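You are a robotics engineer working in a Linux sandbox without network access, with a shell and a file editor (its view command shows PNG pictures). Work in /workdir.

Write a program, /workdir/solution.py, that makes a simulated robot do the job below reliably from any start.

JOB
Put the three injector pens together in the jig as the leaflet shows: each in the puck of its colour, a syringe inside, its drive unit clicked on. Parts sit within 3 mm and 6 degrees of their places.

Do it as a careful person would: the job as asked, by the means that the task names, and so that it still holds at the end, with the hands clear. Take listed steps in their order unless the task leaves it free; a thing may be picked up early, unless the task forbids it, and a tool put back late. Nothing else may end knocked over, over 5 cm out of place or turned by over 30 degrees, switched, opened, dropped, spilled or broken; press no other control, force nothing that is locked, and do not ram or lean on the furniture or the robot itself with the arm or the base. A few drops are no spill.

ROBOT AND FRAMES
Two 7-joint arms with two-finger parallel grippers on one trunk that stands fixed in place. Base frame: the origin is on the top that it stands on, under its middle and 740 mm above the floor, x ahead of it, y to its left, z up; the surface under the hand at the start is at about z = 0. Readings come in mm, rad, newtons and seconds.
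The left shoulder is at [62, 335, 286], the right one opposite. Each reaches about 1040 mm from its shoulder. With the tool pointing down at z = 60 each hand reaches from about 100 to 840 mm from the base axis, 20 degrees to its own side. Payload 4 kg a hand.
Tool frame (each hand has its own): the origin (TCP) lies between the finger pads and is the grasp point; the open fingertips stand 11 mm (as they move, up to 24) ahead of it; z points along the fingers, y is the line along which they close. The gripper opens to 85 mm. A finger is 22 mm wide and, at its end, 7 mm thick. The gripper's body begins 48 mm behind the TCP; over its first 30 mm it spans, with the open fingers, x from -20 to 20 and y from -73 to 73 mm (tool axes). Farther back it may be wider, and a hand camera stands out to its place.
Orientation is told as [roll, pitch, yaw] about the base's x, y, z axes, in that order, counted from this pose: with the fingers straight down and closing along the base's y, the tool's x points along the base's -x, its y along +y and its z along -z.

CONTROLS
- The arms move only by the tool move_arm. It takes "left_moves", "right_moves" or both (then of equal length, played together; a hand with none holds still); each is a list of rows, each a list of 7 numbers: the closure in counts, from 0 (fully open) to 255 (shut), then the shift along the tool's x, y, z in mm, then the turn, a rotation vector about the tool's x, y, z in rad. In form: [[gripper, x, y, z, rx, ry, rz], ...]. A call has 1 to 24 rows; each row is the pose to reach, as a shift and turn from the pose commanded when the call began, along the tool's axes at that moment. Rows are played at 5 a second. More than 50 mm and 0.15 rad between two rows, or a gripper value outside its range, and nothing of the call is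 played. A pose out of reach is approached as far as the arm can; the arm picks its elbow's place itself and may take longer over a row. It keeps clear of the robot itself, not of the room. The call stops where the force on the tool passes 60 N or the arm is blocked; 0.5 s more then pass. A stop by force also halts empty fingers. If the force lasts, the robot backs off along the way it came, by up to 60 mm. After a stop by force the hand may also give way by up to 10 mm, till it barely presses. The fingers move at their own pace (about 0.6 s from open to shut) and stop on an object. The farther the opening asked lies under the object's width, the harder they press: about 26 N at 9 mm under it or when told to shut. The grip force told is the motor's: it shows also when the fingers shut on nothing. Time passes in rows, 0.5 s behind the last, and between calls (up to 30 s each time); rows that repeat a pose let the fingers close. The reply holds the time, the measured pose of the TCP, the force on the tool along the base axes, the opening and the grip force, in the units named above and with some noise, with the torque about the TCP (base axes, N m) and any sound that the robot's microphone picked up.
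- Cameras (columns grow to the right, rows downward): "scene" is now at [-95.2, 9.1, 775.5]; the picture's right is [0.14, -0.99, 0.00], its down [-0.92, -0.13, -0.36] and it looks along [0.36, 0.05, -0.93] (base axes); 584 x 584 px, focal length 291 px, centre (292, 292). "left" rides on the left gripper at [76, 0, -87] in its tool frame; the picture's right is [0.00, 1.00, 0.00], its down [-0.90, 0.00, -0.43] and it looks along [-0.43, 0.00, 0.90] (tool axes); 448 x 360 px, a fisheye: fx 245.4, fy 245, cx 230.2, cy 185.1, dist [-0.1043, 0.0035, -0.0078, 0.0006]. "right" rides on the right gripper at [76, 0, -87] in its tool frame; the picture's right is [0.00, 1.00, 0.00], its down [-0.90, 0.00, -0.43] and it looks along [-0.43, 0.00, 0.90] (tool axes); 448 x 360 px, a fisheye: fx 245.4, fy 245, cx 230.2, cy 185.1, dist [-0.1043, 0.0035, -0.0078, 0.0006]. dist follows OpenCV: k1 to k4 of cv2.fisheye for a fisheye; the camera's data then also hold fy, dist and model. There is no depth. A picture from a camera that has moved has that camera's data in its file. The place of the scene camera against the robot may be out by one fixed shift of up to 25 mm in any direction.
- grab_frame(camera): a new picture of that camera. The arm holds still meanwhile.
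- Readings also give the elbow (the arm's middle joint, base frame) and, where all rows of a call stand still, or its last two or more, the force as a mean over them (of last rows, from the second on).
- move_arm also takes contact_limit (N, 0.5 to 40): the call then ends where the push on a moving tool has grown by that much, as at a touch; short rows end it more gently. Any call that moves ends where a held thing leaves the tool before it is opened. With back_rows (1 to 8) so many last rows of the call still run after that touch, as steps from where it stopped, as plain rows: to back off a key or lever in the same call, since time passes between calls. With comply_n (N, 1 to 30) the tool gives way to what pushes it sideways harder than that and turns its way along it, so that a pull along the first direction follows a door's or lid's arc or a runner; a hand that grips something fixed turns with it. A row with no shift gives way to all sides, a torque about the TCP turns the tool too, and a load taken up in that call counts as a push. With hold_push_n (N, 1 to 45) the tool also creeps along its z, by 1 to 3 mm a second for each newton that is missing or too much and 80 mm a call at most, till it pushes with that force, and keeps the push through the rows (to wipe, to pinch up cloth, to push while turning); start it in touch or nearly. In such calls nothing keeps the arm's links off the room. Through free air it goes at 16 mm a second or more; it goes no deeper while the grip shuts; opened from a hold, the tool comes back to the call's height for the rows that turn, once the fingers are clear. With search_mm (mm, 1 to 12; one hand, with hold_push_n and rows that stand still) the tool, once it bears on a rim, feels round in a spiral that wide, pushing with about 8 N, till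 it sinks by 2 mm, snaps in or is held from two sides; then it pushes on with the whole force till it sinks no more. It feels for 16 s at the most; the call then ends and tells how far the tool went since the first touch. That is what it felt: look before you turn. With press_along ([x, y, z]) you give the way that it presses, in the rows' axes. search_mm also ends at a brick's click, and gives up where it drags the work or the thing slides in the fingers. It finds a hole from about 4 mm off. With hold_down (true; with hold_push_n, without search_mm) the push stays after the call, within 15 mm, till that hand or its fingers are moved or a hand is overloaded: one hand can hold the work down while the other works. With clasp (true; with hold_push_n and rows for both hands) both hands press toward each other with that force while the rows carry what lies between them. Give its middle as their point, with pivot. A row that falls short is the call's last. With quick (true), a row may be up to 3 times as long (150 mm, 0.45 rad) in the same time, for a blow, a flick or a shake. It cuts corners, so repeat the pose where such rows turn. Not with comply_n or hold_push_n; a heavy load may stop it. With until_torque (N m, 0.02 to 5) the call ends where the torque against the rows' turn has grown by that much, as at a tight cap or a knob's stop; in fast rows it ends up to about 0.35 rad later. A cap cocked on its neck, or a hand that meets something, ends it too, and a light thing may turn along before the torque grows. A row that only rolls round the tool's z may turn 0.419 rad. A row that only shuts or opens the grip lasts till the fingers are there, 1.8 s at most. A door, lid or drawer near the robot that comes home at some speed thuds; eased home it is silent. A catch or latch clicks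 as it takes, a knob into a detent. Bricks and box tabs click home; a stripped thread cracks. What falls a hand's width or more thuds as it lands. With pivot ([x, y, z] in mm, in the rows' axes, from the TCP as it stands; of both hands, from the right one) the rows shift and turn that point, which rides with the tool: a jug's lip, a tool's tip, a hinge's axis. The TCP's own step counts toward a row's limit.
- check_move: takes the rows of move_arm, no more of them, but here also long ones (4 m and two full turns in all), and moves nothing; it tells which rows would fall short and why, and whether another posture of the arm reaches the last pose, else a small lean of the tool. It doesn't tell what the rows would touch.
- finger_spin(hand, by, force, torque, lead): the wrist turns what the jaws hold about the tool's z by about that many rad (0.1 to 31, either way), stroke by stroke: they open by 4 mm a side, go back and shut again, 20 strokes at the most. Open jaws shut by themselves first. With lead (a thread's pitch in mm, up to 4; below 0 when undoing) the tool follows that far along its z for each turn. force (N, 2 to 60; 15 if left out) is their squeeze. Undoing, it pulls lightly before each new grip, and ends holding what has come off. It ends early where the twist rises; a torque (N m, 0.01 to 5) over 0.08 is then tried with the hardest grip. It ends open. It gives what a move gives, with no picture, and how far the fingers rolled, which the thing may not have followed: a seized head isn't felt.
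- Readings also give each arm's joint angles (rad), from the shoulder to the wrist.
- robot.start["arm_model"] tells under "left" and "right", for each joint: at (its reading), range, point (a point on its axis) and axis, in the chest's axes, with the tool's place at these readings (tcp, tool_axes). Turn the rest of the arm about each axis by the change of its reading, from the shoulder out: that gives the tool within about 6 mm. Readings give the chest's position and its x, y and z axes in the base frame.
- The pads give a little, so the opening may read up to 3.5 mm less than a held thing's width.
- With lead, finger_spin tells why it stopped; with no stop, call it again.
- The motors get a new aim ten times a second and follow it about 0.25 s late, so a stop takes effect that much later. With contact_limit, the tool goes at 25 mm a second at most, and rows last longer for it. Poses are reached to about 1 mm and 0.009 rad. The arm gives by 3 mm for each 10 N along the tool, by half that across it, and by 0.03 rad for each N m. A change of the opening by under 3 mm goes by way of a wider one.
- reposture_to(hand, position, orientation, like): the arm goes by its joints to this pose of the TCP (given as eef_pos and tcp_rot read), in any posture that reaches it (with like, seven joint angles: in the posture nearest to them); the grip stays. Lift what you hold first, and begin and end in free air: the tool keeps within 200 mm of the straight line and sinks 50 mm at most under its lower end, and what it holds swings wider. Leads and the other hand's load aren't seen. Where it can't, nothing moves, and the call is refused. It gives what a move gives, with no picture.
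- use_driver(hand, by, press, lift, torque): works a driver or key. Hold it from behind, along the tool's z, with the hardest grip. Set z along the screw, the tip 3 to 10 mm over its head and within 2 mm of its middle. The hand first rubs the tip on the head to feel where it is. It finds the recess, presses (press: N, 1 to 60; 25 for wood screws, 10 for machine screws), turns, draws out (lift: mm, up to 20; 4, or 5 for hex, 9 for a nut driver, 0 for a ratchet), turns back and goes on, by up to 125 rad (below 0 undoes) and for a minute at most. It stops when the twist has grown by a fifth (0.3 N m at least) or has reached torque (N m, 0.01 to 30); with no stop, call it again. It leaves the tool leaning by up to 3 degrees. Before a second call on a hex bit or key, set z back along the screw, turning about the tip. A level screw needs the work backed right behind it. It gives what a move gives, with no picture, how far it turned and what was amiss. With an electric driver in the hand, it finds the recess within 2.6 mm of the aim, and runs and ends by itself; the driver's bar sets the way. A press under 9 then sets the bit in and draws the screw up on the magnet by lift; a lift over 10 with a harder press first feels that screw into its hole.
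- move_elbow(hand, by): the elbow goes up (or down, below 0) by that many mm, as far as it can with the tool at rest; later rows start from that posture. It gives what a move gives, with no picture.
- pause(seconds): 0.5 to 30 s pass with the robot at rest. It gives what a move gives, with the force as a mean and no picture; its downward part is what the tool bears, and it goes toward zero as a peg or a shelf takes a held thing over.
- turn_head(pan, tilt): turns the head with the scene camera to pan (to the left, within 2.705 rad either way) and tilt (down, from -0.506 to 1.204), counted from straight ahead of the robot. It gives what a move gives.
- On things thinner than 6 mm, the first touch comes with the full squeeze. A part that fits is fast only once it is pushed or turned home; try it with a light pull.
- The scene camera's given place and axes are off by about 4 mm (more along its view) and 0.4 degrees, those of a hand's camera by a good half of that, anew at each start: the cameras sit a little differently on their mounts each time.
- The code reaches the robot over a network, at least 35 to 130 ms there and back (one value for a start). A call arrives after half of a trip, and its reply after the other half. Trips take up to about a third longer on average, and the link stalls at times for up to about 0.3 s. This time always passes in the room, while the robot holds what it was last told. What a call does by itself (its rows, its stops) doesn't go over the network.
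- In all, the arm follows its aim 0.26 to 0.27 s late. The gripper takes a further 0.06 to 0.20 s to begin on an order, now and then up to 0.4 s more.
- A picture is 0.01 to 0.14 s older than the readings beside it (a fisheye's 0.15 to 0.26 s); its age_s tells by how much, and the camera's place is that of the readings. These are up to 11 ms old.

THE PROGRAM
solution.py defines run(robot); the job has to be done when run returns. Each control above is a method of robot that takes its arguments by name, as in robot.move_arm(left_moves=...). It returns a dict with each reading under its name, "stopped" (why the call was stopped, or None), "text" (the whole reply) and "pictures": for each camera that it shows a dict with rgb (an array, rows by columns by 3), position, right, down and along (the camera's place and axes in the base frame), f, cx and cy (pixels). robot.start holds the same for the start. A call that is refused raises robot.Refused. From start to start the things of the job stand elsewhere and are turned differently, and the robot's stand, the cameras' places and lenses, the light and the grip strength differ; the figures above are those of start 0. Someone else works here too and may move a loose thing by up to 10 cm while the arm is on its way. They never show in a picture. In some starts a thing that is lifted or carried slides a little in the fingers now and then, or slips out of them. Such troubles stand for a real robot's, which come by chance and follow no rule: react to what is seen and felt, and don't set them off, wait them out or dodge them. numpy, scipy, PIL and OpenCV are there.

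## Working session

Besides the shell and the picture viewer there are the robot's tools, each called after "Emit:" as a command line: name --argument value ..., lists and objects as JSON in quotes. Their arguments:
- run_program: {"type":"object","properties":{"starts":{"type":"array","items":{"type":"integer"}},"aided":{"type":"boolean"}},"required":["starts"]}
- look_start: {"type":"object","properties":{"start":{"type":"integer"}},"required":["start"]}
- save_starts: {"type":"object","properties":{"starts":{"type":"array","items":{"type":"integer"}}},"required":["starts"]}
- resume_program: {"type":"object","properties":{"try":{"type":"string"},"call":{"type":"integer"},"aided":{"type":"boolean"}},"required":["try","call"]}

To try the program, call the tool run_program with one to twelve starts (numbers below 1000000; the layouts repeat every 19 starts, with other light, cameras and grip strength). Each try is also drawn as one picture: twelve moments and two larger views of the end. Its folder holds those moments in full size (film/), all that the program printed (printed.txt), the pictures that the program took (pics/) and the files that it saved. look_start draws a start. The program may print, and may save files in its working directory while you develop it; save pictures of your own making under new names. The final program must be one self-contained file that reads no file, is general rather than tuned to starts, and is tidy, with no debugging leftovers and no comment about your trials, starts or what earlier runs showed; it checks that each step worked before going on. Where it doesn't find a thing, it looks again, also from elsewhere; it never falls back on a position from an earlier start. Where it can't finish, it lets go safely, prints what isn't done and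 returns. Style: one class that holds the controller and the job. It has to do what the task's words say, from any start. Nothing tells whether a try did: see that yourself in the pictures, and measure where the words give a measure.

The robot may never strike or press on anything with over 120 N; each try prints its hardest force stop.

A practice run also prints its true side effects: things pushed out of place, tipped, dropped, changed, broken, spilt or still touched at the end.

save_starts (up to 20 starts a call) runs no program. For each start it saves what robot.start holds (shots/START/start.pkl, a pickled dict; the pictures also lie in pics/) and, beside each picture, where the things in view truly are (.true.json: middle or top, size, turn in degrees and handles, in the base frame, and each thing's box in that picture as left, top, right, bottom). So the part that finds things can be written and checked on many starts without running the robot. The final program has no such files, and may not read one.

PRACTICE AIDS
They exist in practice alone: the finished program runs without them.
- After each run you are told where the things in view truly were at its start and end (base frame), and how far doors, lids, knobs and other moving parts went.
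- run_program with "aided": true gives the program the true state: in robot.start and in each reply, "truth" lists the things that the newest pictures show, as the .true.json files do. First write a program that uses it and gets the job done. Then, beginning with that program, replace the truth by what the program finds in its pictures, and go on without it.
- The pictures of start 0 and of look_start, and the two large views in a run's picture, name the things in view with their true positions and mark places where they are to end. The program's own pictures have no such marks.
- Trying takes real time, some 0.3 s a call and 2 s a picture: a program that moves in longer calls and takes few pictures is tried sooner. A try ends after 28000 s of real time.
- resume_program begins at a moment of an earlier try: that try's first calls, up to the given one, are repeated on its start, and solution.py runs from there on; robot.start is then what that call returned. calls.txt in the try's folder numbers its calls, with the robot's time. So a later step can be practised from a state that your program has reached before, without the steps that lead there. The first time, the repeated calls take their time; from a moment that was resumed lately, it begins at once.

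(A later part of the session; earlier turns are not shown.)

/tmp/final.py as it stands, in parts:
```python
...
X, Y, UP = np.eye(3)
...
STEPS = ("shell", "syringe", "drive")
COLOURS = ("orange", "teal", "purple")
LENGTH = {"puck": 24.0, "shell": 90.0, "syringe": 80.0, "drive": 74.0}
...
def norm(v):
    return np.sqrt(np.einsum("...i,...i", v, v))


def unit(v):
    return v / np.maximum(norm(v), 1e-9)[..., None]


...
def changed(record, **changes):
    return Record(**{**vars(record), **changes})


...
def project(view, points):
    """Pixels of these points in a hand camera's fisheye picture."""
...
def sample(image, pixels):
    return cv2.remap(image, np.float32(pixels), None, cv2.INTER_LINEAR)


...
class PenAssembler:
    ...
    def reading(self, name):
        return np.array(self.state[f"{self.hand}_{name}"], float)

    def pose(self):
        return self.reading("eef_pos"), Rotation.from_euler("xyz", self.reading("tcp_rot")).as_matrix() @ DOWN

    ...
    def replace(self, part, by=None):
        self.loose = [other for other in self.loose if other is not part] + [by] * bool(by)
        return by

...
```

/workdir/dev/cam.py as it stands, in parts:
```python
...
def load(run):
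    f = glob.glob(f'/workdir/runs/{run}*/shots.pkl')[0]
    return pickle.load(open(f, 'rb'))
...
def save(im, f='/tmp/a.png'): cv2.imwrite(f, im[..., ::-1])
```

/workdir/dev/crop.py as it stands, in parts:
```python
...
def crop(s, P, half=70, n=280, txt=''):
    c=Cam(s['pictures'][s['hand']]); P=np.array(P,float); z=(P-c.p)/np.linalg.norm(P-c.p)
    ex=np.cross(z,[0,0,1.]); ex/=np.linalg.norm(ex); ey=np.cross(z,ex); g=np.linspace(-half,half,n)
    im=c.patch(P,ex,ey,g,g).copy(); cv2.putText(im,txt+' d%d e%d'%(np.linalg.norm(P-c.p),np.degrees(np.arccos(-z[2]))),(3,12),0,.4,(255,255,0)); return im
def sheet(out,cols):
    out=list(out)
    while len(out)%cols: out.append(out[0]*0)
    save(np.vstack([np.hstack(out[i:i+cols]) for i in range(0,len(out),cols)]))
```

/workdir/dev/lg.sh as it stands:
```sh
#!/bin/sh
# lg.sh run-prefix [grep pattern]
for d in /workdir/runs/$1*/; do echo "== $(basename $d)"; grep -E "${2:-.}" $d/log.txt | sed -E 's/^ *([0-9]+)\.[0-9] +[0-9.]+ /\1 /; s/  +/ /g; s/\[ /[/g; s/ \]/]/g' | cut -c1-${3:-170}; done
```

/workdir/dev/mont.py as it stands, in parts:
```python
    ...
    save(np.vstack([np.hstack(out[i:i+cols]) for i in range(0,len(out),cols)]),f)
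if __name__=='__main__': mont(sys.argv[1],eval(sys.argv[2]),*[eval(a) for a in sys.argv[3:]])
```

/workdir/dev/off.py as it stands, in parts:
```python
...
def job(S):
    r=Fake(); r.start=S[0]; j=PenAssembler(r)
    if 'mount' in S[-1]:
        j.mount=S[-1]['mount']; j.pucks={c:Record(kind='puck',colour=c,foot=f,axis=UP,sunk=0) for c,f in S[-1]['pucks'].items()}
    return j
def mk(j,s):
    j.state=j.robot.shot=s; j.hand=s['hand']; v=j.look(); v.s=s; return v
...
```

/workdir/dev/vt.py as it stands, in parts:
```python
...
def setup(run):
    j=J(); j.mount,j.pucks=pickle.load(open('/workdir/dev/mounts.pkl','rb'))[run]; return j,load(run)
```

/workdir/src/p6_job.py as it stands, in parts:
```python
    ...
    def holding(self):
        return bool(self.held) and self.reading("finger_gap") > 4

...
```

```bash
cd /workdir && ls runs && dev/lg.sh 020_start0 '.' 190 | head -150; cat dev/crop.py dev/t4.py
```

```text
002_start7
003_start0
004_start0
005_start0
006_start0
007_start0
008_start0
010_start18
011_start18
012_start0
013_start0
014_start0
015_start1
015_start2
015_start3
015_start4
015_start5
015_start7
016_start7
017_start0
018_start0
019_start0
020_start0
020_start7
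== 020_start0
107 l SURVEY #0-18 leaflet [435. 0.] -2 slabs [268.9 0.8]-90 [275. 265.]21 [300. -227.5]1 fitted 0
107 l odr 0.42 ok | tdr 0.44 ok | pdr 0.50 ok | osh 0.32 [286. 235. 57.] err[-0.4 3.4 0.] tilt 0/0 | tsh 0.32 [219. 209. 57.] err[-2. 2.7 0.] tilt 0/0 | psh 0.31 ok | sy 0.35 ok | sy 0.35 ok
107 l PICK <pdr [301.3 -96.8 47.] s0.50> left gap 41 cost 3.0 pitch 15 contact [0. 0. 5.] s 60 lean 15
126 l measure #18 <pdr [300.9 -96.3 47.] s0.51> d [-0.4 0.5 0.] err[-1.1 1.7 0.] tilt 0/0
130 l measure #19 <pdr [300.6 -96.5 47.] s0.52> d [-0.3 -0.2 0.] err[-1.4 1.5 0.] tilt 0/0
138 l held #20 <pdr [302.6 -313.9 73.9] ax(0.01 -0.00 1.00) s0.55> dfoot [-1.2 1.2 2.] daxis [0.2 -0.3 0.1] err[-0.4 1.1 -2.1] tilt 0/0 gap 20.9
145 l set_down None -> <pdr [304.8 -315.2 37.] s0.53>
145 l PICK <osh [285.6 235.4 57.] s0.32> right gap 41 cost 1.0 pitch 0 contact [0. 0. 5.] s 60 lean 0
168 r measure #22 <osh [285.4 231.7 57.] s0.32> d [-0.2 -3.7 0.] err[-0.6 -0.3 0.] tilt 0/0
172 r measure #23 <osh [285.6 231.6 57.] s0.34> d [0.1 -0.1 0.] err[-0.4 -0.4 0.] tilt 0/0
180 r held #24 <osh [262.3 75.6 124.6] ax(0.01 0.01 1.00) s0.38> dfoot [0.1 -0.2 -1.5] daxis [0.6 -0. 0.] err[0.3 0.6 1.6] tilt 1/1 gap 20.8
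180 r measure #24 <opu [269.8 85.6 22.] s0.53> d [0.8 -0.4 0.] 
205 r >> the right tool went since the first touch: [1.5, 0.3, -0.7]
205 r put_shell_in orange -> True foot [271.6 86.3 11.1]
208 r measure #25 <osh [269.3 84.8 55.] s0.26> d [-0.4 -0.8 0.] err[-0.7 -0.2 0.] tilt 0/0
208 r confirm orange -> True
208 r PICK <tsh [219. 208.7 57.] s0.32> right gap 41 cost 0.0 pitch 0 contact [0. 0. 5.] s 60 lean 0
212 r measure #26 <tsh [220.7 206.2 57.] s0.30> d [1.7 -2.4 0.] err[-0.3 0.2 0.] tilt 0/0
215 r measure #27 <tsh [220.4 206. 57.] s0.34> d [-0.3 -0.2 0.] err[-0.6 0. 0.] tilt 0/0
224 r held #28 <tsh [259.7 -4.2 128.] ax(-0.01 0.00 1.00) s0.42> dfoot [0.5 -0.1 -3.6] daxis [-0.4 -0.2 0.] err[-0.3 -0.2 3.] tilt 1/0 gap 20.8
224 r measure #28 <tpu [269.7 0.3 22.] s0.52> d [0.8 -0.5 0.] 
247 r >> the right tool went since the first touch: [2.1, 0.7, -1.1]
247 r put_shell_in teal -> True foot [271.7 1.6 12.3]
251 r measure #29 <tsh [269.1 -0.1 55.] s0.30> d [-0.6 -0.4 0.] err[-0.9 -0.1 0.] tilt 0/0
251 r confirm teal -> True
251 r PICK <psh [351.7 258.9 57.] s0.31> right gap 41 cost 1.2 pitch -15 contact [0. 0. 5.] s 60 lean 15
258 r measure #30 <psh [349.3 257.1 57.] s0.38> d [-2.4 -1.7 0.] err[-0.7 1.1 0.] tilt 0/0
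261 r measure #31 <psh [349.2 257.4 57.] s0.41> d [-0. 0.2 0.] err[-0.8 1.4 0.] tilt 0/0
270 r held #32 <psh [268.2 -84. 125.] ax(0.01 -0.00 1.00) s0.56> dfoot [-0.7 -0.2 -0.6] daxis [0.7 0.1 -0.2] err[-1.8 1. 1.] tilt 1/0 gap 21.0
270 r measure #32 <ppu [268.8 -84.9 22.] s0.52> d [-0.1 -0.6 0.] 
276 r put_shell_in purple -> True foot [268.6 -84.6 10.8]
279 r measure #33 <psh [269.1 -84.8 55.] s0.31> d [0.3 0.1 0.] err[-0.9 0.2 0.] tilt 0/0
279 r confirm purple -> True
279 r PICK <sy [202.2 269.5 52.] s0.28> right gap 35 cost 0.0 pitch 0 contact [0. 0. 11.] s 79 lean 0
286 r measure #34 <sy [194.7 271.2 52.] s0.49> d [-7.4 1.8 0.] err[0.7 0.2 0.] tilt 0/0
286 r MISHAP fit ('syringe',) orange RuntimeError('the syringe is no longer where it was seen') ['fit', 'fetch', 'pick', 'reach_for', 'reach_for']
333 r SURVEY #35-44 leaflet [432.5 0.] -2 slabs [268.9 0.8]-90 [272.5 262.5]21 [300. -227.5]1 fitted 3
333 r odr 0.42 ok | tdr 0.46 ok | pdr 0.43 ok | sy 0.41 ok | sy 0.40 [203. 263. 52.] err[9.4 -7.9 0.] tilt 0/0 | sy 0.37 ok |
333 r PICK <sy [203.4 263.1 52.] s0.40> right gap 35 cost 1.1 pitch 0 contact [0. 0. 11.] s 79 lean nan
352 r measure #44 <sy [204.2 276. 52.] s0.38> d [0.8 12.9 0.] err[10.2 5. 0.] tilt 0/0
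352 r MISHAP fit ('syringe',) orange RuntimeError('the syringe is no longer where it was seen') ['fit', 'fetch', 'pick', 'reach_for', 'reach_for']
368 r posture [-0.1 0.3 0.6 1.6 -0.2 1.3 -0.4] [398.4 -560.2 295.]
399 r SURVEY #45-54 leaflet [432.5 0.] -2 slabs [268.9 0.8]-90 [272.5 262.5]21 [300. -227.5]1 fitted 3
399 r odr 0.41 ok | tdr 0.46 ok | pdr 0.44 ok | sy 0.41 ok | sy 0.36 ok | sy 0.32 ok |
399 r PICK <sy [194.4 271.4 52.] s0.32> right gap 35 cost 2.2 pitch 0 contact [0. 0. 11.] s 79 lean 0
419 r measure #54 <sy [193.9 271.7 52.] s0.40> d [-0.5 0.3 0.] err[-0.1 0.7 0.] tilt 0/0
423 r measure #55 <sy [193.5 271.6 52.] s0.38> d [-0.4 -0.1 0.] err[-0.5 0.6 0.] tilt 0/0
431 r held #56 <sy [259.4 78.8 184.2] ax(0.01 -0.00 1.00) s0.42> dfoot [-0.5 -0. 0.5] daxis [0.3 0.3 0.] err[-1.6 -1.2 -0.8] tilt 1/0 gap 13.9
431 r measure #56 <osh [269.4 85. 55.] s0.27> d [0.1 0.2 0.] err[-0.6 -0. 0.] tilt 0/0
438 r put_syringe_in orange -> True foot [271. 84.7 34.3]
441 r measure #57 <osh [269.9 84.9 55.] s0.25> d [0.6 0.1 0.] err[-0.1 -0.1 0.] tilt 0/0
441 r neck open False
441 r confirm orange -> True
441 r PICK <sy [259.6 297.1 52.] s0.36> right gap 35 cost 1.1 pitch 15 contact [0. 0. 11.] s 79 lean 15
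444 r measure #58 <sy [261.9 302.8 52.] s0.41> d [2.2 5.7 0.] err[1.9 6.8 0.] tilt 0/0
447 r measure #59 <sy [262.4 305.2 52.] s0.39> d [0.5 2.3 0.] err[2.4 9.2 0.] tilt 0/0
457 r held #60 <sy [252.3 0.9 214.1] ax(0.08 -0.01 1.00) s0.33> dfoot [3.5 -0.7 -29.2] daxis [4.4 0.6 1.4] err[8.3 0.9 29.1] tilt 4/1 gap 14.1
458 r held #61 <sy [254.7 1.4 181.9] ax(-0.02 0.02 1.00) s0.38> dfoot [0.1 0.7 2.] daxis [-1.1 -1. -0.4] err[6.7 0.4 27.9] tilt 2/4 gap 14.1
458 r measure #61 <tsh [268.9 0.2 55.] s0.34> d [-0.2 0.3 0.] err[-1.1 0.2 0.] tilt 0/0
478 r put_syringe_in teal -> True foot [268.4 -1.8 64.6]
481 r measure #62 <tsh [269.4 0.7 55.] s0.36> d [0.3 0.8 0.] err[-0.6 0.7 0.] tilt 0/0
481 r neck open True
481 r confirm teal -> False
481 r MISHAP fit ('syringe',) teal RuntimeError('the syringe is not seen in its place') ['fit']
490 r posture [-0.1 0.3 0.8 1.6 -0.2 1.3 -0.4] [406.2 -576.3 295.]
547 r posture [-0.2 0.3 0.7 1.6 -0.2 1.3 -0.6] [380. -590. 295.]
582 l SURVEY #63-81 leaflet [435. 0.] -2 slabs [268.9 0.8]-90 [272.5 262.5]21 [300. -227.5]1 fitted 5
582 l odr 0.42 ok | tdr 0.47 ok | pdr 0.40 ok | sy 0.37 ok |
582 l PICK <sy [325.3 322.3 52.] s0.37> left gap 35 cost 1.1 pitch -15 contact [0. 0. 11.] s 79 lean 15
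606 l measure #81 <sy [323.9 321.3 52.] s0.41> d [-1.4 -1. 0.] err[-1.1 0.3 0.] tilt 0/0
610 l measure #82 <sy [323.5 321. 52.] s0.34> d [-0.4 -0.3 0.] err[-1.5 0. 0.] tilt 0/0
619 l held #83 <sy [269.2 -84.2 185.3] ax(0.01 -0.01 1.00) s0.35> dfoot [-1.2 0.7 0.4] daxis [0.8 -0.4 -0.2] err[-1.8 2.8 -0.7] tilt 1/0 gap 14.0
619 l measure #83 <psh [269.3 -85. 55.] s0.29> d [0.2 -0.1 0.] err[-0.7 0. 0.] tilt 0/0
625 l put_syringe_in purple -> True foot [268.2 -84.8 36.5]
628 l measure #84 <psh [269.4 -84.1 55.] s0.26> d [0.3 0.8 0.] err[-0.6 0.9 0.] tilt 0/0
628 l neck open False
628 l confirm purple -> True
628 l PICK <odr [149.9 -20.2 37.] s0.42> left gap 41 cost 0.6 pitch 0 contact [0. 0. 5.] s 60 lean 0
631 l measure #85 <odr [149.6 -20.6 37.] s0.52> d [-0.4 -0.3 0.] err[-1.4 0.4 0.] tilt 0/0
635 l measure #86 <odr [149.5 -20.5 37.] s0.53> d [-0. 0.1 0.] err[-1.5 0.5 0.] tilt 0/0
643 l held #87 <odr [260.1 90.8 180.8] ax(0.02 0.00 1.00) s0.47> dfoot [-0.8 0.9 -0.2] daxis [0.7 -0.9 0.] err[-0.9 0.8 -0.2] tilt 1/0 gap 20.8
643 l measure #87 <osh [269.4 85.6 55.] s0.26> d [0. 0.8 0.] err[-0.6 0.6 0.] tilt 0/0
657 l >> heard: snap
658 l put_drive_on orange -> True foot [268.3 84.2 87.8]
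661 l measure #88 <odr [268.6 85.2 125.] s0.55> d [-0.8 -0.4 0.] err[-1.4 0.2 0.] tilt 0/0
661 l confirm orange -> True
661 l PICK <tdr [250.1 -146.4 37.] s0.47> left gap 41 cost 0.0 pitch 0 contact [0. 0. 5.] s 60 lean 0
665 l measure #89 <tdr [249.6 -146.6 37.] s0.51> d [-0.5 -0.2 0.] err[-1.4 0.4 0.] tilt 0/0
668 l measure #90 <tdr [249.6 -146.5 37.] s0.49> d [0. 0.1 0.] err[-1.4 0.5 0.] tilt 0/0
676 l held #91 <tdr [261.8 8.6 181.5] ax(0.00 -0.02 1.00) s0.56> dfoot [-1.1 0.5 -0.1] daxis [0.9 0.4 0.] err[-1.2 0.6 0.5] tilt 1/1 gap 20.9
676 l measure #91 <tsh [268.6 1. 55.] s0.34> d [-0.5 1.1 0.] err[-1.4 1. 0.] tilt 0/0
690 l >> heard: snap
691 l put_drive_on teal -> True foot [269.3 0.7 87.9]
694 l measure #92 <tdr [268.7 0.3 125.] s0.60> d [0.1 -0.7 0.] err[-1.3 0.3 0.] tilt 0/0
694 l confirm teal -> True
694 l PICK <pdr [305.2 -315.8 37.] s0.40> left gap 41 cost 1.0 pitch 15 contact [0. 0. 5.] s 60 lean 15
698 l measure #93 <pdr [304.3 -315.3 37.] s0.51> d [-0.9 0.5 0.] err[-1.7 0.7 0.] tilt 0/0
702 l measure #94 <pdr [304.3 -315.3 37.] s0.53> d [-0.1 0. 0.] err[-1.7 0.7 0.] tilt 0/0
710 l held #95 <pdr [255.5 -74.3 180.3] ax(0.00 0.01 1.00) s0.50> dfoot [-0.6 0.7 0.9] daxis [0. -0.4 0.] err[-1.5 0.7 -0.7] tilt 0/0 gap 20.6
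710 l measure #95 <psh [269.7 -84.5 55.] s0.31> d [0.6 0.3 0.] err[-0.3 0.5 0.] tilt 0/0
724 l >> heard: snap
725 l put_drive_on purple -> True foot [269.9 -87. 86.9]
728 l measure #96 <pdr [268.5 -84.5 125.] s0.56> d [-1.1 0. 0.] err[-1.5 0.5 0.] tilt 0/0
728 l confirm purple -> True
738 l END 9
from cam import *
def crop(s, P, half=70, n=280, txt=''):
    c=Cam(s['pictures'][s['hand']]); P=np.array(P,float); z=(P-c.p)/np.linalg.norm(P-c.p)
    ex=np.cross(z,[0,0,1.]); ex/=np.linalg.norm(ex); ey=np.cross(z,ex); g=np.linspace(-half,half,n)
    im=c.patch(P,ex,ey,g,g).copy(); cv2.putText(im,txt+' d%d e%d'%(np.linalg.norm(P-c.p),np.degrees(np.arccos(-z[2]))),(3,12),0,.4,(255,255,0)); return im
def sheet(out,cols):
    out=list(out)
    while len(out)%cols: out.append(out[0]*0)
    save(np.vstack([np.hstack(out[i:i+cols]) for i in range(0,len(out),cols)]))
from off import *
S=load('019'); j=job(S); j.views=V=[mk(j,s) for s in S[24:45]]; T=[t for s in S[24:45] for t in s['truth']]
j.find_leaflet(V); j.find_boards(V); t=time.time(); j.find_parts(); print(time.time()-t)
p=[p for p in j.loose if p.axis[2]<1][0]; print(show(p))
for up in (True,False):
    t=time.time(); print(j.plan(p,j.grips(p),j.free_spots(p,up)),time.time()-t)
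t=time.time(); pl=j.plan_rake(p); print(pl and (pl.hand,pl.cost,pl.shift,pl.axes.round(2).tolist(),pl.place,pl.grip.gap),time.time()-t)
sheet([draw(V[i],p,70,300) for i in (-1,-2,-3)]+[np.uint8(cv2.resize(np.clip(V[-1].image[...,:3]*110+60*(1-V[-1].image[...,3:]),0,255),(300,300)))],4)
```

View /workdir/start0/pics/000_scene.png

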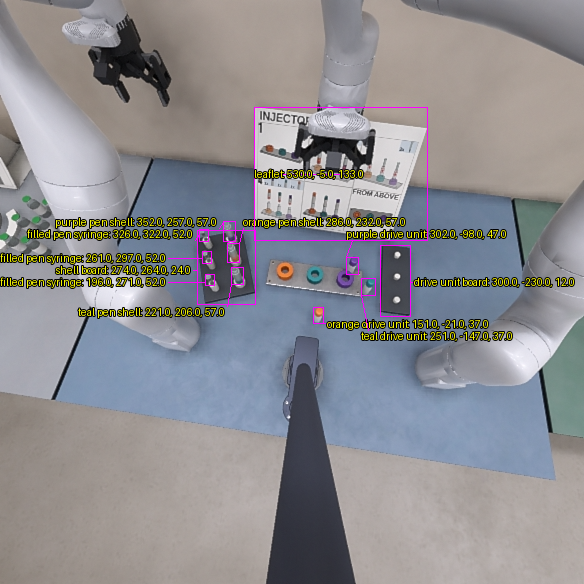

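```bash
cd /workdir/dev && cat cam.py && cat > u1.py <<'E'
from off import *
S=load('020_start0'); 
out=[]
def T(s,name): return [t for t in s['truth'] if name in t['name']]
for i,P in ((34,(194,271,60)),(44,(194,271,60)),(54,(194,271,60)),(55,(194,271,60)),(58,(260,296,60)),(59,(260,296,60)),(81,(325,321,60)),(82,(325,321,60))):
    out.append(crop(S[i],P,55,330,'#%d'%i))
for i in (56,60,61,83):
    t=max(T(S[i],'syringe'),key=lambda t:t['centre'][2]); out.append(crop(S[i],t['centre'],55,330,'#%d'%i))
sheet(out,4)
E
python u1.py
```

```text
import numpy as np, cv2, pickle, glob
from scipy.spatial.transform import Rotation as Rot
class Cam:
    def __init__(s, pic, corr=None):
        s.rgb = pic['rgb']; s.p = np.array(pic['position'], float)
        R = np.array([pic['right'], pic['down'], pic['along']], float).T
        u, _, vt = np.linalg.svd(R); s.R = u @ vt
        if corr is not None:
            s.p = s.p + s.R @ corr[:3]; s.R = s.R @ Rot.from_rotvec(corr[3:6]).as_matrix()
        s.f = np.array([pic['f'], pic.get('fy', pic['f'])]); s.c = np.array([pic['cx'], pic['cy']])
        s.k = np.array(pic['dist']) if pic.get('model') == 'fisheye' else None
    def proj(s, P):
        q = (np.asarray(P, float) - s.p) @ s.R
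        if s.k is None: return q[..., :2] / q[..., 2:] * s.f + s.c
        r = np.maximum(np.hypot(q[..., 0], q[..., 1]), 1e-9); t = np.arctan2(r, q[..., 2]); t2 = t * t
        td = t * (1 + t2 * (s.k[0] + t2 * (s.k[1] + t2 * (s.k[2] + t2 * s.k[3]))))
        return q[..., :2] * (td / r)[..., None] * s.f + s.c
    def ray(s, uv):
        m = (np.asarray(uv, float) - s.c) / s.f
        if s.k is None: d = np.concatenate([m, np.ones(m.shape[:-1] + (1,))], -1)
        else:
            td = np.maximum(np.linalg.norm(m, axis=-1), 1e-9); t = td.copy()
            for _ in range(12):
                t2 = t * t; t = np.minimum(td / (1 + t2 * (s.k[0] + t2 * (s.k[1] + t2 * (s.k[2] + t2 * s.k[3])))), 1.5)
            d = np.concatenate([m * (np.sin(t) / td)[..., None], np.cos(t)[..., None]], -1)
        d = d @ s.R.T
        return d / np.linalg.norm(d, axis=-1, keepdims=True)
    def plane(s, uv, z):
        d = s.ray(uv); return s.p + d * ((z - s.p[2]) / d[..., 2])[..., None]
    def patch(s, o, ex, ey, xs, ys):
        P = np.asarray(o, float) + xs[None, :, None] * np.asarray(ex, float) + ys[:, None, None] * np.asarray(ey, float)
        uv = s.proj(P).astype(np.float32)
        return cv2.remap(s.rgb, uv[..., 0], uv[..., 1], cv2.INTER_CUBIC)
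def load(run):
    f = glob.glob(f'/workdir/runs/{run}*/shots.pkl')[0]
    return pickle.load(open(f, 'rb'))
def grid(im, xs, ys, step=10):
    im = im.copy()
    for i, x in enumerate(xs):
        if abs(x / step - round(x / step)) < 1e-6:
            im[:12, i] = (255, 255, 0); im[::8, i] = (255, 255, 0); cv2.putText(im, '%d' % round(x), (i + 2, 22), 0, 0.35, (255, 255, 0))
    for j, y in enumerate(ys):
        if abs(y / step - round(y / step)) < 1e-6:
            im[j, :12] = (255, 255, 0); im[j, ::8] = (255, 255, 0); cv2.putText(im, '%d' % round(y), (12, j + 4), 0, 0.35, (255, 255, 0))
    return im
def save(im, f='/tmp/a.png'): cv2.imwrite(f, im[..., ::-1])
```

View /tmp/a.png

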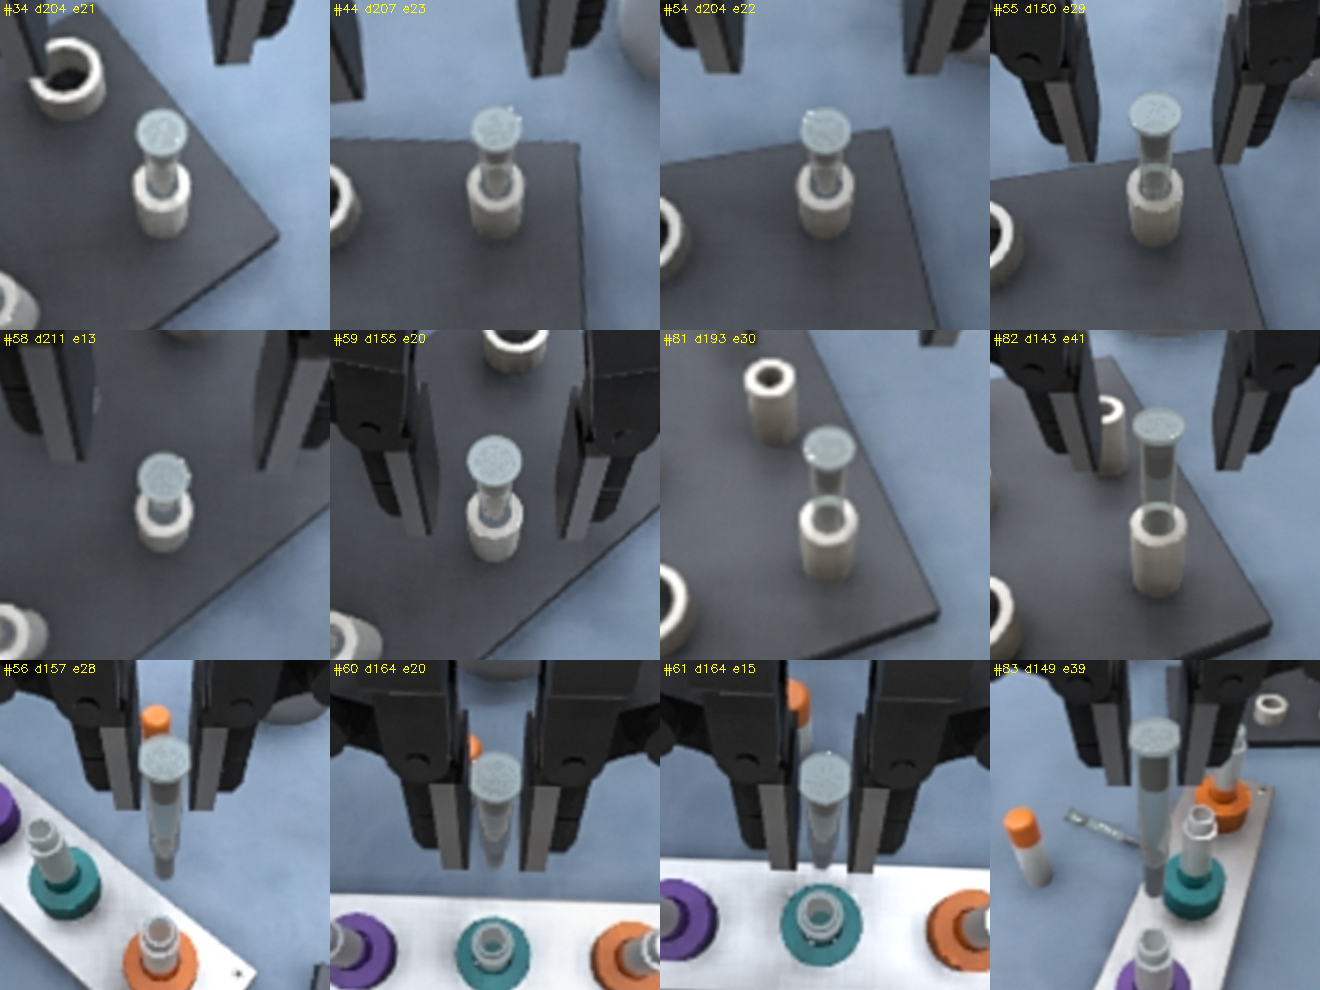

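```bash
cd /workdir/dev && python - <<'E'
from off import *
import os
for r in sorted(glob.glob('/workdir/runs/*/shots.pkl')):
    S=pickle.load(open(r,'rb')); s=S[-1] if S else {}
    print(r.split('/')[-2],len(S),'mount' in s, 'truth' in s, [k for k in s if not k.startswith(('left','right'))] if '020_start0' in r or '015_start1' in r or '011' in r else '')
S=load('020_start0')
for t in S[83]['truth']: print(t)
M=pickle.load(open('mounts.pkl','rb')); print(type(M), list(M)[:3]); print(M[list(M)[0]])
E
python -c "import torch" ; python -c "import sklearn"; python -c "import jax"; python -c "import numba"; which gcc cc g++; python -V; cat t1.py
```

```text
003_start0 1 False True 
004_start0 12 False True 
005_start0 17 False True 
006_start0 16 False False 
007_start0 15 False True 
008_start0 10 False True 
010_start18 3 False True 
011_start18 55 False True ['stopped', 'text', 'time_s', 'chest position', 'chest axes', 'head pan, tilt', 'truth', 'pictures', 'taken', 'tag', 'hand']
012_start0 44 False True 
013_start0 29 False True 
014_start0 22 False True 
015_start1 59 False True ['stopped', 'text', 'time_s', 'chest position', 'chest axes', 'head pan, tilt', 'truth', 'pictures', 'taken', 'tag', 'hand']
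015_start2 102 False True 
015_start3 90 False True 
015_start4 103 False True 
015_start5 88 False True 
015_start7 80 False True 
017_start0 2 True True 
018_start0 1 True True 
019_start0 70 True True 
020_start0 97 True True ['stopped', 'time_s', 'chest position', 'chest axes', 'head pan, tilt', 'truth', 'text', 'taken', 'pictures', 'tag', 'hand', 'held', 'mount', 'pucks', 'pen']
020_start7 333 True True 
{'name': 'orange pen shell', 'centre': [270.0, 85.0, 55.0], 'size': [21.0, 21.0, 90.0], 'yaw': 92.0, 'tilt': 0, 'foot_top_z': [10.0, 100.0]}
{'name': 'filled pen syringe', 'centre': [271.0, -87.0, 186.0], 'size': [15.0, 15.0, 80.0], 'yaw': 45.0, 'tilt': 0, 'foot_top_z': [146.0, 226.0]}
{'name': 'teal pen shell', 'centre': [270.0, 0.0, 55.0], 'size': [21.0, 21.0, 90.0], 'yaw': 81.0, 'tilt': 0, 'foot_top_z': [10.0, 100.0]}
{'name': 'filled pen syringe', 'centre': [185.0, 38.0, 6.0], 'size': [15.0, 15.0, 80.0], 'yaw': 83.0, 'tilt': 88, 'foot_top_z': [-5.0, 17.0]}
{'name': 'purple pen shell', 'centre': [270.0, -85.0, 55.0], 'size': [21.0, 21.0, 90.0], 'yaw': 150.0, 'tilt': 0, 'foot_top_z': [10.0, 100.0]}
{'name': 'filled pen syringe', 'centre': [270.0, 84.0, 62.0], 'size': [15.0, 15.0, 80.0], 'yaw': 137.0, 'tilt': 0, 'foot_top_z': [22.0, 102.0]}
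{'name': 'orange drive unit', 'centre': [151.0, -21.0, 37.0], 'size': [21.0, 21.0, 74.0], 'yaw': 106.0, 'tilt': 0, 'foot_top_z': [0.0, 74.0]}
{'name': 'teal drive unit', 'centre': [251.0, -147.0, 37.0], 'size': [21.0, 21.0, 74.0], 'yaw': 139.0, 'tilt': 0, 'foot_top_z': [0.0, 74.0]}
{'name': 'purple drive unit', 'centre': [306.0, -316.0, 37.0], 'size': [21.0, 21.0, 74.0], 'yaw': 172.0, 'tilt': 0, 'foot_top_z': [0.0, 74.0]}
{'name': 'drive unit board', 'centre': [300.0, -230.0, 12.0], 'size': [80.0, 210.0, 24.0], 'yaw': -90.0, 'tilt': 0, 'foot_top_z': [0.0, 24.0]}
{'name': 'leaflet', 'centre': [530.0, -5.0, 133.0], 'size': [420.0, 193.0, 265.0], 'yaw': -92.0, 'tilt': 0, 'foot_top_z': [0.0, 265.0]}
{'name': 'shell board', 'centre': [272.0, 264.0, 24.0], 'size': [140.0, 210.0, 48.0], 'yaw': -69.0, 'tilt': 0, 'foot_top_z': [0.0, 48.0]}
<class 'dict'> ['015_start1', '015_start2', '015_start3']
({'left': array([-0.4,  1.3,  2.3, -0. ,  0. ,  0. ]), 'right': array([-0.1,  0.6, -0.9,  0. , -0. ,  0. ])}, {'orange': namespace(kind='puck', colour='orange', foot=array([370.5,  34.5,  10. ]), axis=array([0., 0., 1.]), sunk=0, score=np.float64(0.4158848038837234)), 'teal': namespace(kind='puck', colour='teal', foot=array([370.4, -50.4,  10. ]), axis=array([0., 0., 1.]), sunk=0, score=np.float64(0.3865297088274938)), 'purple': namespace(kind='puck', colour='purple', foot=array([ 370.2, -135.6,   10. ]), axis=array([0., 0., 1.]), sunk=0, score=np.float64(0.37374189919989165))})
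Python 3.13.15
from off import *
M=pickle.load(open('mounts.pkl','rb'))
for run in ('015_start1','015_start3','015_start4','015_start7'):
    S=load(run); j=job(S); j.mount=M[run][0]; j.views=V=[mk(j,s) for s in S[:14]]; T=[t for s in S[:14] for t in s['truth']]
    t0=time.time(); j.find_leaflet(V); j.find_pucks(V); t1=time.time(); j.find_boards(V); t2=time.time(); j.find_parts(); t3=time.time()
    print(run,round(t1-t0,1),round(t2-t1,1),round(t3-t2,1),j.leaflet.foot,np.degrees(j.leaflet.yaw),[f"{c[:2]}{np.degrees(y):.0f}" for c,y,*_ in j.slabs])
    print('   ',*[f"{p.kind[:2]} {p.score:.2f} {norm(err(p,T)):.1f}|" for p in j.loose])
    for p in j.loose:
        j.pen=p.colour or 'teal'; t=time.time()
        pl=j.plan(p,[j.seat(p.kind)] if p.axis[2]==1 else j.free_spots(p,True))
        print('  ',p.kind[:2],pl and f"{pl.hand[0]} {pl.cost:.1f} {np.degrees(pl.grip.pitch):.0f}",round(time.time()-t,1),end='|')
    print()Traceback (most recent call last):
  File "<string>", line 1, in <module>
    import torch
ModuleNotFoundError: No module named 'torch'
Traceback (most recent call last):
  File "<string>", line 1, in <module>
    import sklearn
ModuleNotFoundError: No module named 'sklearn'
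Traceback (most recent call last):
  File "<string>", line 1, in <module>
    import jax
ModuleNotFoundError: No module named 'jax'
Traceback (most recent call last):
  File "<string>", line 1, in <module>
    import numba
ModuleNotFoundError: No module named 'numba'
which: no gcc in (/usr/local/sbin:/usr/local/bin:/usr/sbin:/usr/bin:/sbin:/bin)
which: no cc in (/usr/local/sbin:/usr/local/bin:/usr/sbin:/usr/bin:/sbin:/bin)
which: no g++ in (/usr/local/sbin:/usr/local/bin:/usr/sbin:/usr/bin:/sbin:/bin)
```

```bash
cd /workdir/dev && cat > ds.py <<'E'
"""all recorded views with truth"""
from off import *
RUNS=['015_start1','015_start2','015_start3','015_start4','015_start5','015_start7','019_start0','020_start0','020_start7']
def views_of(run):
    S=load(run); j=job(S)
    if run.startswith('015'):
        j.mount,j.pucks=pickle.load(open('/workdir/dev/mounts.pkl','rb'))[run]
    V=[]
    for i,s in enumerate(S):
        v=mk(j,s); v.i=i; v.run=run; v.truth=s['truth']; v.tag=s['tag']; v.tcp=j.pose(); v.gap=float(j.reading('finger_gap')); v.held=s.get('held'); del v.s; V.append(v)
    return j,V
def kind_of(t):
    if 'board' in t['name']: return None
    for k in STEPS:
        if k in t['name']: return k
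def part_of(t):
    k=kind_of(t); c=t['name'].split()[0]; C=np.array(t['centre'])
    return Record(kind=k,colour=c if c in COLOURS else None,foot=C-UP*LENGTH[k]/2,axis=UP,sunk=0)
def situation(t,v):
    k=kind_of(t)
    if not k: return None
    z=t['centre'][2]; near=norm(np.array(t['centre'])-v.tcp[0])<55 and v.gap<23.5 and v.gap>5
    if near: return 'held'
    if t['tilt']>20: return 'lying'
    if k=='shell': return {55:'seated',57:'holder',45:'table'}.get(z)
    if k=='syringe': return {62:'seated',52:'holder'}.get(z)
    return {125:'seated',37:'table',47:'table',49:'holder'}.get(z)
def cache():
    D={}
    for run in RUNS:
        j,V=views_of(run)
        if run=='020_start7': V=V[:150]
        for v in V: v.image=np.float16(v.image)
        D[run]=(j.pucks,V)
    pickle.dump(D,open('/tmp/ds.pkl','wb'))
def dataset(runs=None):
    D=pickle.load(open('/tmp/ds.pkl','rb'))
    return {r:d for r,d in D.items() if not runs or r in runs}
def f32(v): return changed(v,image=np.float32(v.image))
if __name__=='__main__':
    cache(); D=dataset()
    import collections
    for r,(p,V) in D.items():
        print(r,dict(collections.Counter((kind_of(t)[:2],situation(t,v)) for v in V for t in v.truth if kind_of(t))))
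E
free -m; python ds.py; ls -la /tmp/ds.pkl
```

```text
               total        used        free      shared  buff/cache   available
Mem:            3987         312        3190          13         707        3675
Swap:              0           0           0Traceback (most recent call last):
  File "/workdir/dev/ds.py", line 41, in <module>
    cache(); D=dataset()
    ~~~~~^^
  File "/workdir/dev/ds.py", line 31, in cache
    j,V=views_of(run)
        ~~~~~~~~^^^^^
  File "/workdir/dev/ds.py", line 10, in views_of
    v=mk(j,s); v.i=i; v.run=run; v.truth=s['truth']; v.tag=s['tag']; v.tcp=j.pose(); v.gap=float(j.reading('finger_gap')); v.held=s.get('held'); del v.s; V.append(v)
  File "/workdir/dev/off.py", line 15, in mk
    j.state=j.robot.shot=s; j.hand=s['hand']; v=j.look(); v.s=s; return v
                                                ~~~~~~^^
  File "<string>", line 577, in look
KeyError: 'fy'
ls: cannot access '/tmp/ds.pkl': No such file or directory
```

```bash
cd /workdir/dev && python - <<'E'
s=open('ds.py').read()
s=s.replace("        v=mk(j,s);","        if 'fy' not in s['pictures'].get(s['hand'],{}): continue\n        v=mk(j,s);")
s=s.replace("if run=='020_start7': V=V[:150]","if run=='020_start7': V=V[:130]")
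s=s.replace("for v in V: v.image=np.float16(v.image)","for v in V: v.image=np.uint8(np.clip(v.image*64+.5,0,255))")
s=s.replace("image=np.float32(v.image)","image=np.float32(v.image)/64")
open('ds.py','w').write(s)
E
python ds.py; ls -la /tmp/ds.pkl
```

```text
015_start1 {('sh', 'holder'): 117, ('sy', 'holder'): 173, ('dr', 'table'): 171, ('dr', 'held'): 6, ('sh', 'held'): 12, ('sh', 'seated'): 48, ('sy', 'held'): 3, ('sy', 'seated'): 1}
015_start2 {('sh', 'holder'): 138, ('sy', 'holder'): 207, ('dr', 'table'): 261, ('dr', 'held'): 18, ('sh', 'held'): 12, ('sh', 'seated'): 153, ('sy', 'held'): 9, ('sy', 'seated'): 87, ('dr', 'seated'): 24}
015_start3 {('sh', 'holder'): 117, ('sy', 'holder'): 177, ('dr', 'lying'): 89, ('dr', 'table'): 157, ('dr', 'held'): 12, ('sh', 'held'): 11, ('sh', 'seated'): 139, ('sy', 'held'): 9, ('sy', 'seated'): 74, ('dr', 'seated'): 9}
015_start4 {('sh', 'holder'): 117, ('sy', 'holder'): 249, ('dr', 'table'): 169, ('dr', 'holder'): 98, ('dr', 'held'): 15, ('sh', 'held'): 12, ('sh', 'seated'): 177, ('sy', 'held'): 6, ('sy', 'seated'): 51, ('dr', 'seated'): 24}
015_start5 {('sh', 'holder'): 96, ('sy', 'holder'): 165, ('dr', 'holder'): 69, ('dr', 'table'): 156, ('dr', 'held'): 12, ('sh', 'held'): 12, ('sh', 'seated'): 153, ('sy', 'held'): 9, ('sy', 'seated'): 87, ('dr', 'seated'): 24}
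015_start7 {('sh', 'holder'): 83, ('sy', 'holder'): 150, ('dr', 'holder'): 65, ('dr', 'table'): 72, ('dr', 'lying'): 79, ('sh', 'held'): 11, ('sh', 'seated'): 143, ('sy', 'held'): 10, ('sy', 'seated'): 59, ('sy', 'lying'): 18, ('dr', 'held'): 6, ('dr', 'seated'): 15}
019_start0 {('sh', 'holder'): 210, ('sy', 'holder'): 210, ('dr', 'table'): 163, ('dr', 'held'): 1, ('dr', 'lying'): 46}
020_start0 {('sh', 'holder'): 84, ('sy', 'holder'): 199, ('dr', 'table'): 272, ('dr', 'held'): 4, ('sh', 'held'): 3, ('sh', 'seated'): 204, ('sy', 'held'): 4, ('sy', 'seated'): 53, ('sy', 'lying'): 35, ('dr', 'seated'): 15}
020_start7 {('sh', 'holder'): 144, ('sy', 'holder'): 334, ('dr', 'holder'): 130, ('dr', 'table'): 162, ('dr', 'lying'): 96, ('dr', 'held'): 2, ('sh', 'held'): 5, ('sh', 'seated'): 241, ('sy', 'held'): 3, ('sy', 'lying'): 53}
-rw-r--r-- 1 agent agent 527493959 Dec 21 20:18 /tmp/ds.pkl
```

```bash
cd /workdir/dev && cat > u2.py <<'E'
from ds import *
D=dataset()
import collections
B=collections.defaultdict(list)
def rect(v,P,half=48,n=192):
    z=unit(P-v.place); ex=unit(np.cross(z,UP)); ey=np.cross(z,ex); g=np.linspace(-half,half,n)
    return np.float32(sample(v.image,project(v,P+g[None,40:-40,None]*ex+g[:,None,None]*ey)))/64
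for r,(p,V) in D.items():
    for v in V:
        for t in v.truth:
            s=situation(t,v); k=kind_of(t)
            if s not in('holder','seated','table'): continue
            P=np.array(t['centre']); 
            if k=='shell' and s=='seated':
                if any(kind_of(u)=='drive' and norm(np.array(u['centre'])-P-UP*70)<8 for u in v.truth): continue
                s+='+' if any(kind_of(u)=='syringe' and norm(np.array(u['centre'])-P)<10 for u in v.truth) else '-'
            elif s=='seated' and k=='syringe': continue
            d=norm(P-v.place); e=np.degrees(np.arccos((v.place-P)[2]/d))
            if d>300 or e>62 or e<12: continue
            im=rect(v,P)
            if im[...,3].mean()>.8: B[k,s,int((e-12)//10)].append(im[...,:3])
rows=[]
for key in (('syringe','holder'),('shell','holder'),('shell','seated-'),('shell','seated+')):
    row=[]
    for b in range(5):
        L=B[key+(b,)]
        im=np.median(L,0) if L else np.zeros((192,112,3))
        im=cv2.resize(np.uint8(np.clip(im*(110,125,150),0,255)),None,fx=2,fy=2); cv2.putText(im,f'{key[1]} e{b*10+17} n{len(L)}',(3,12),0,.4,(255,255,0)); row.append(im)
    rows.append(np.hstack(row))
save(np.vstack(rows))
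E
python u2.py
```

```text
(no output)
```

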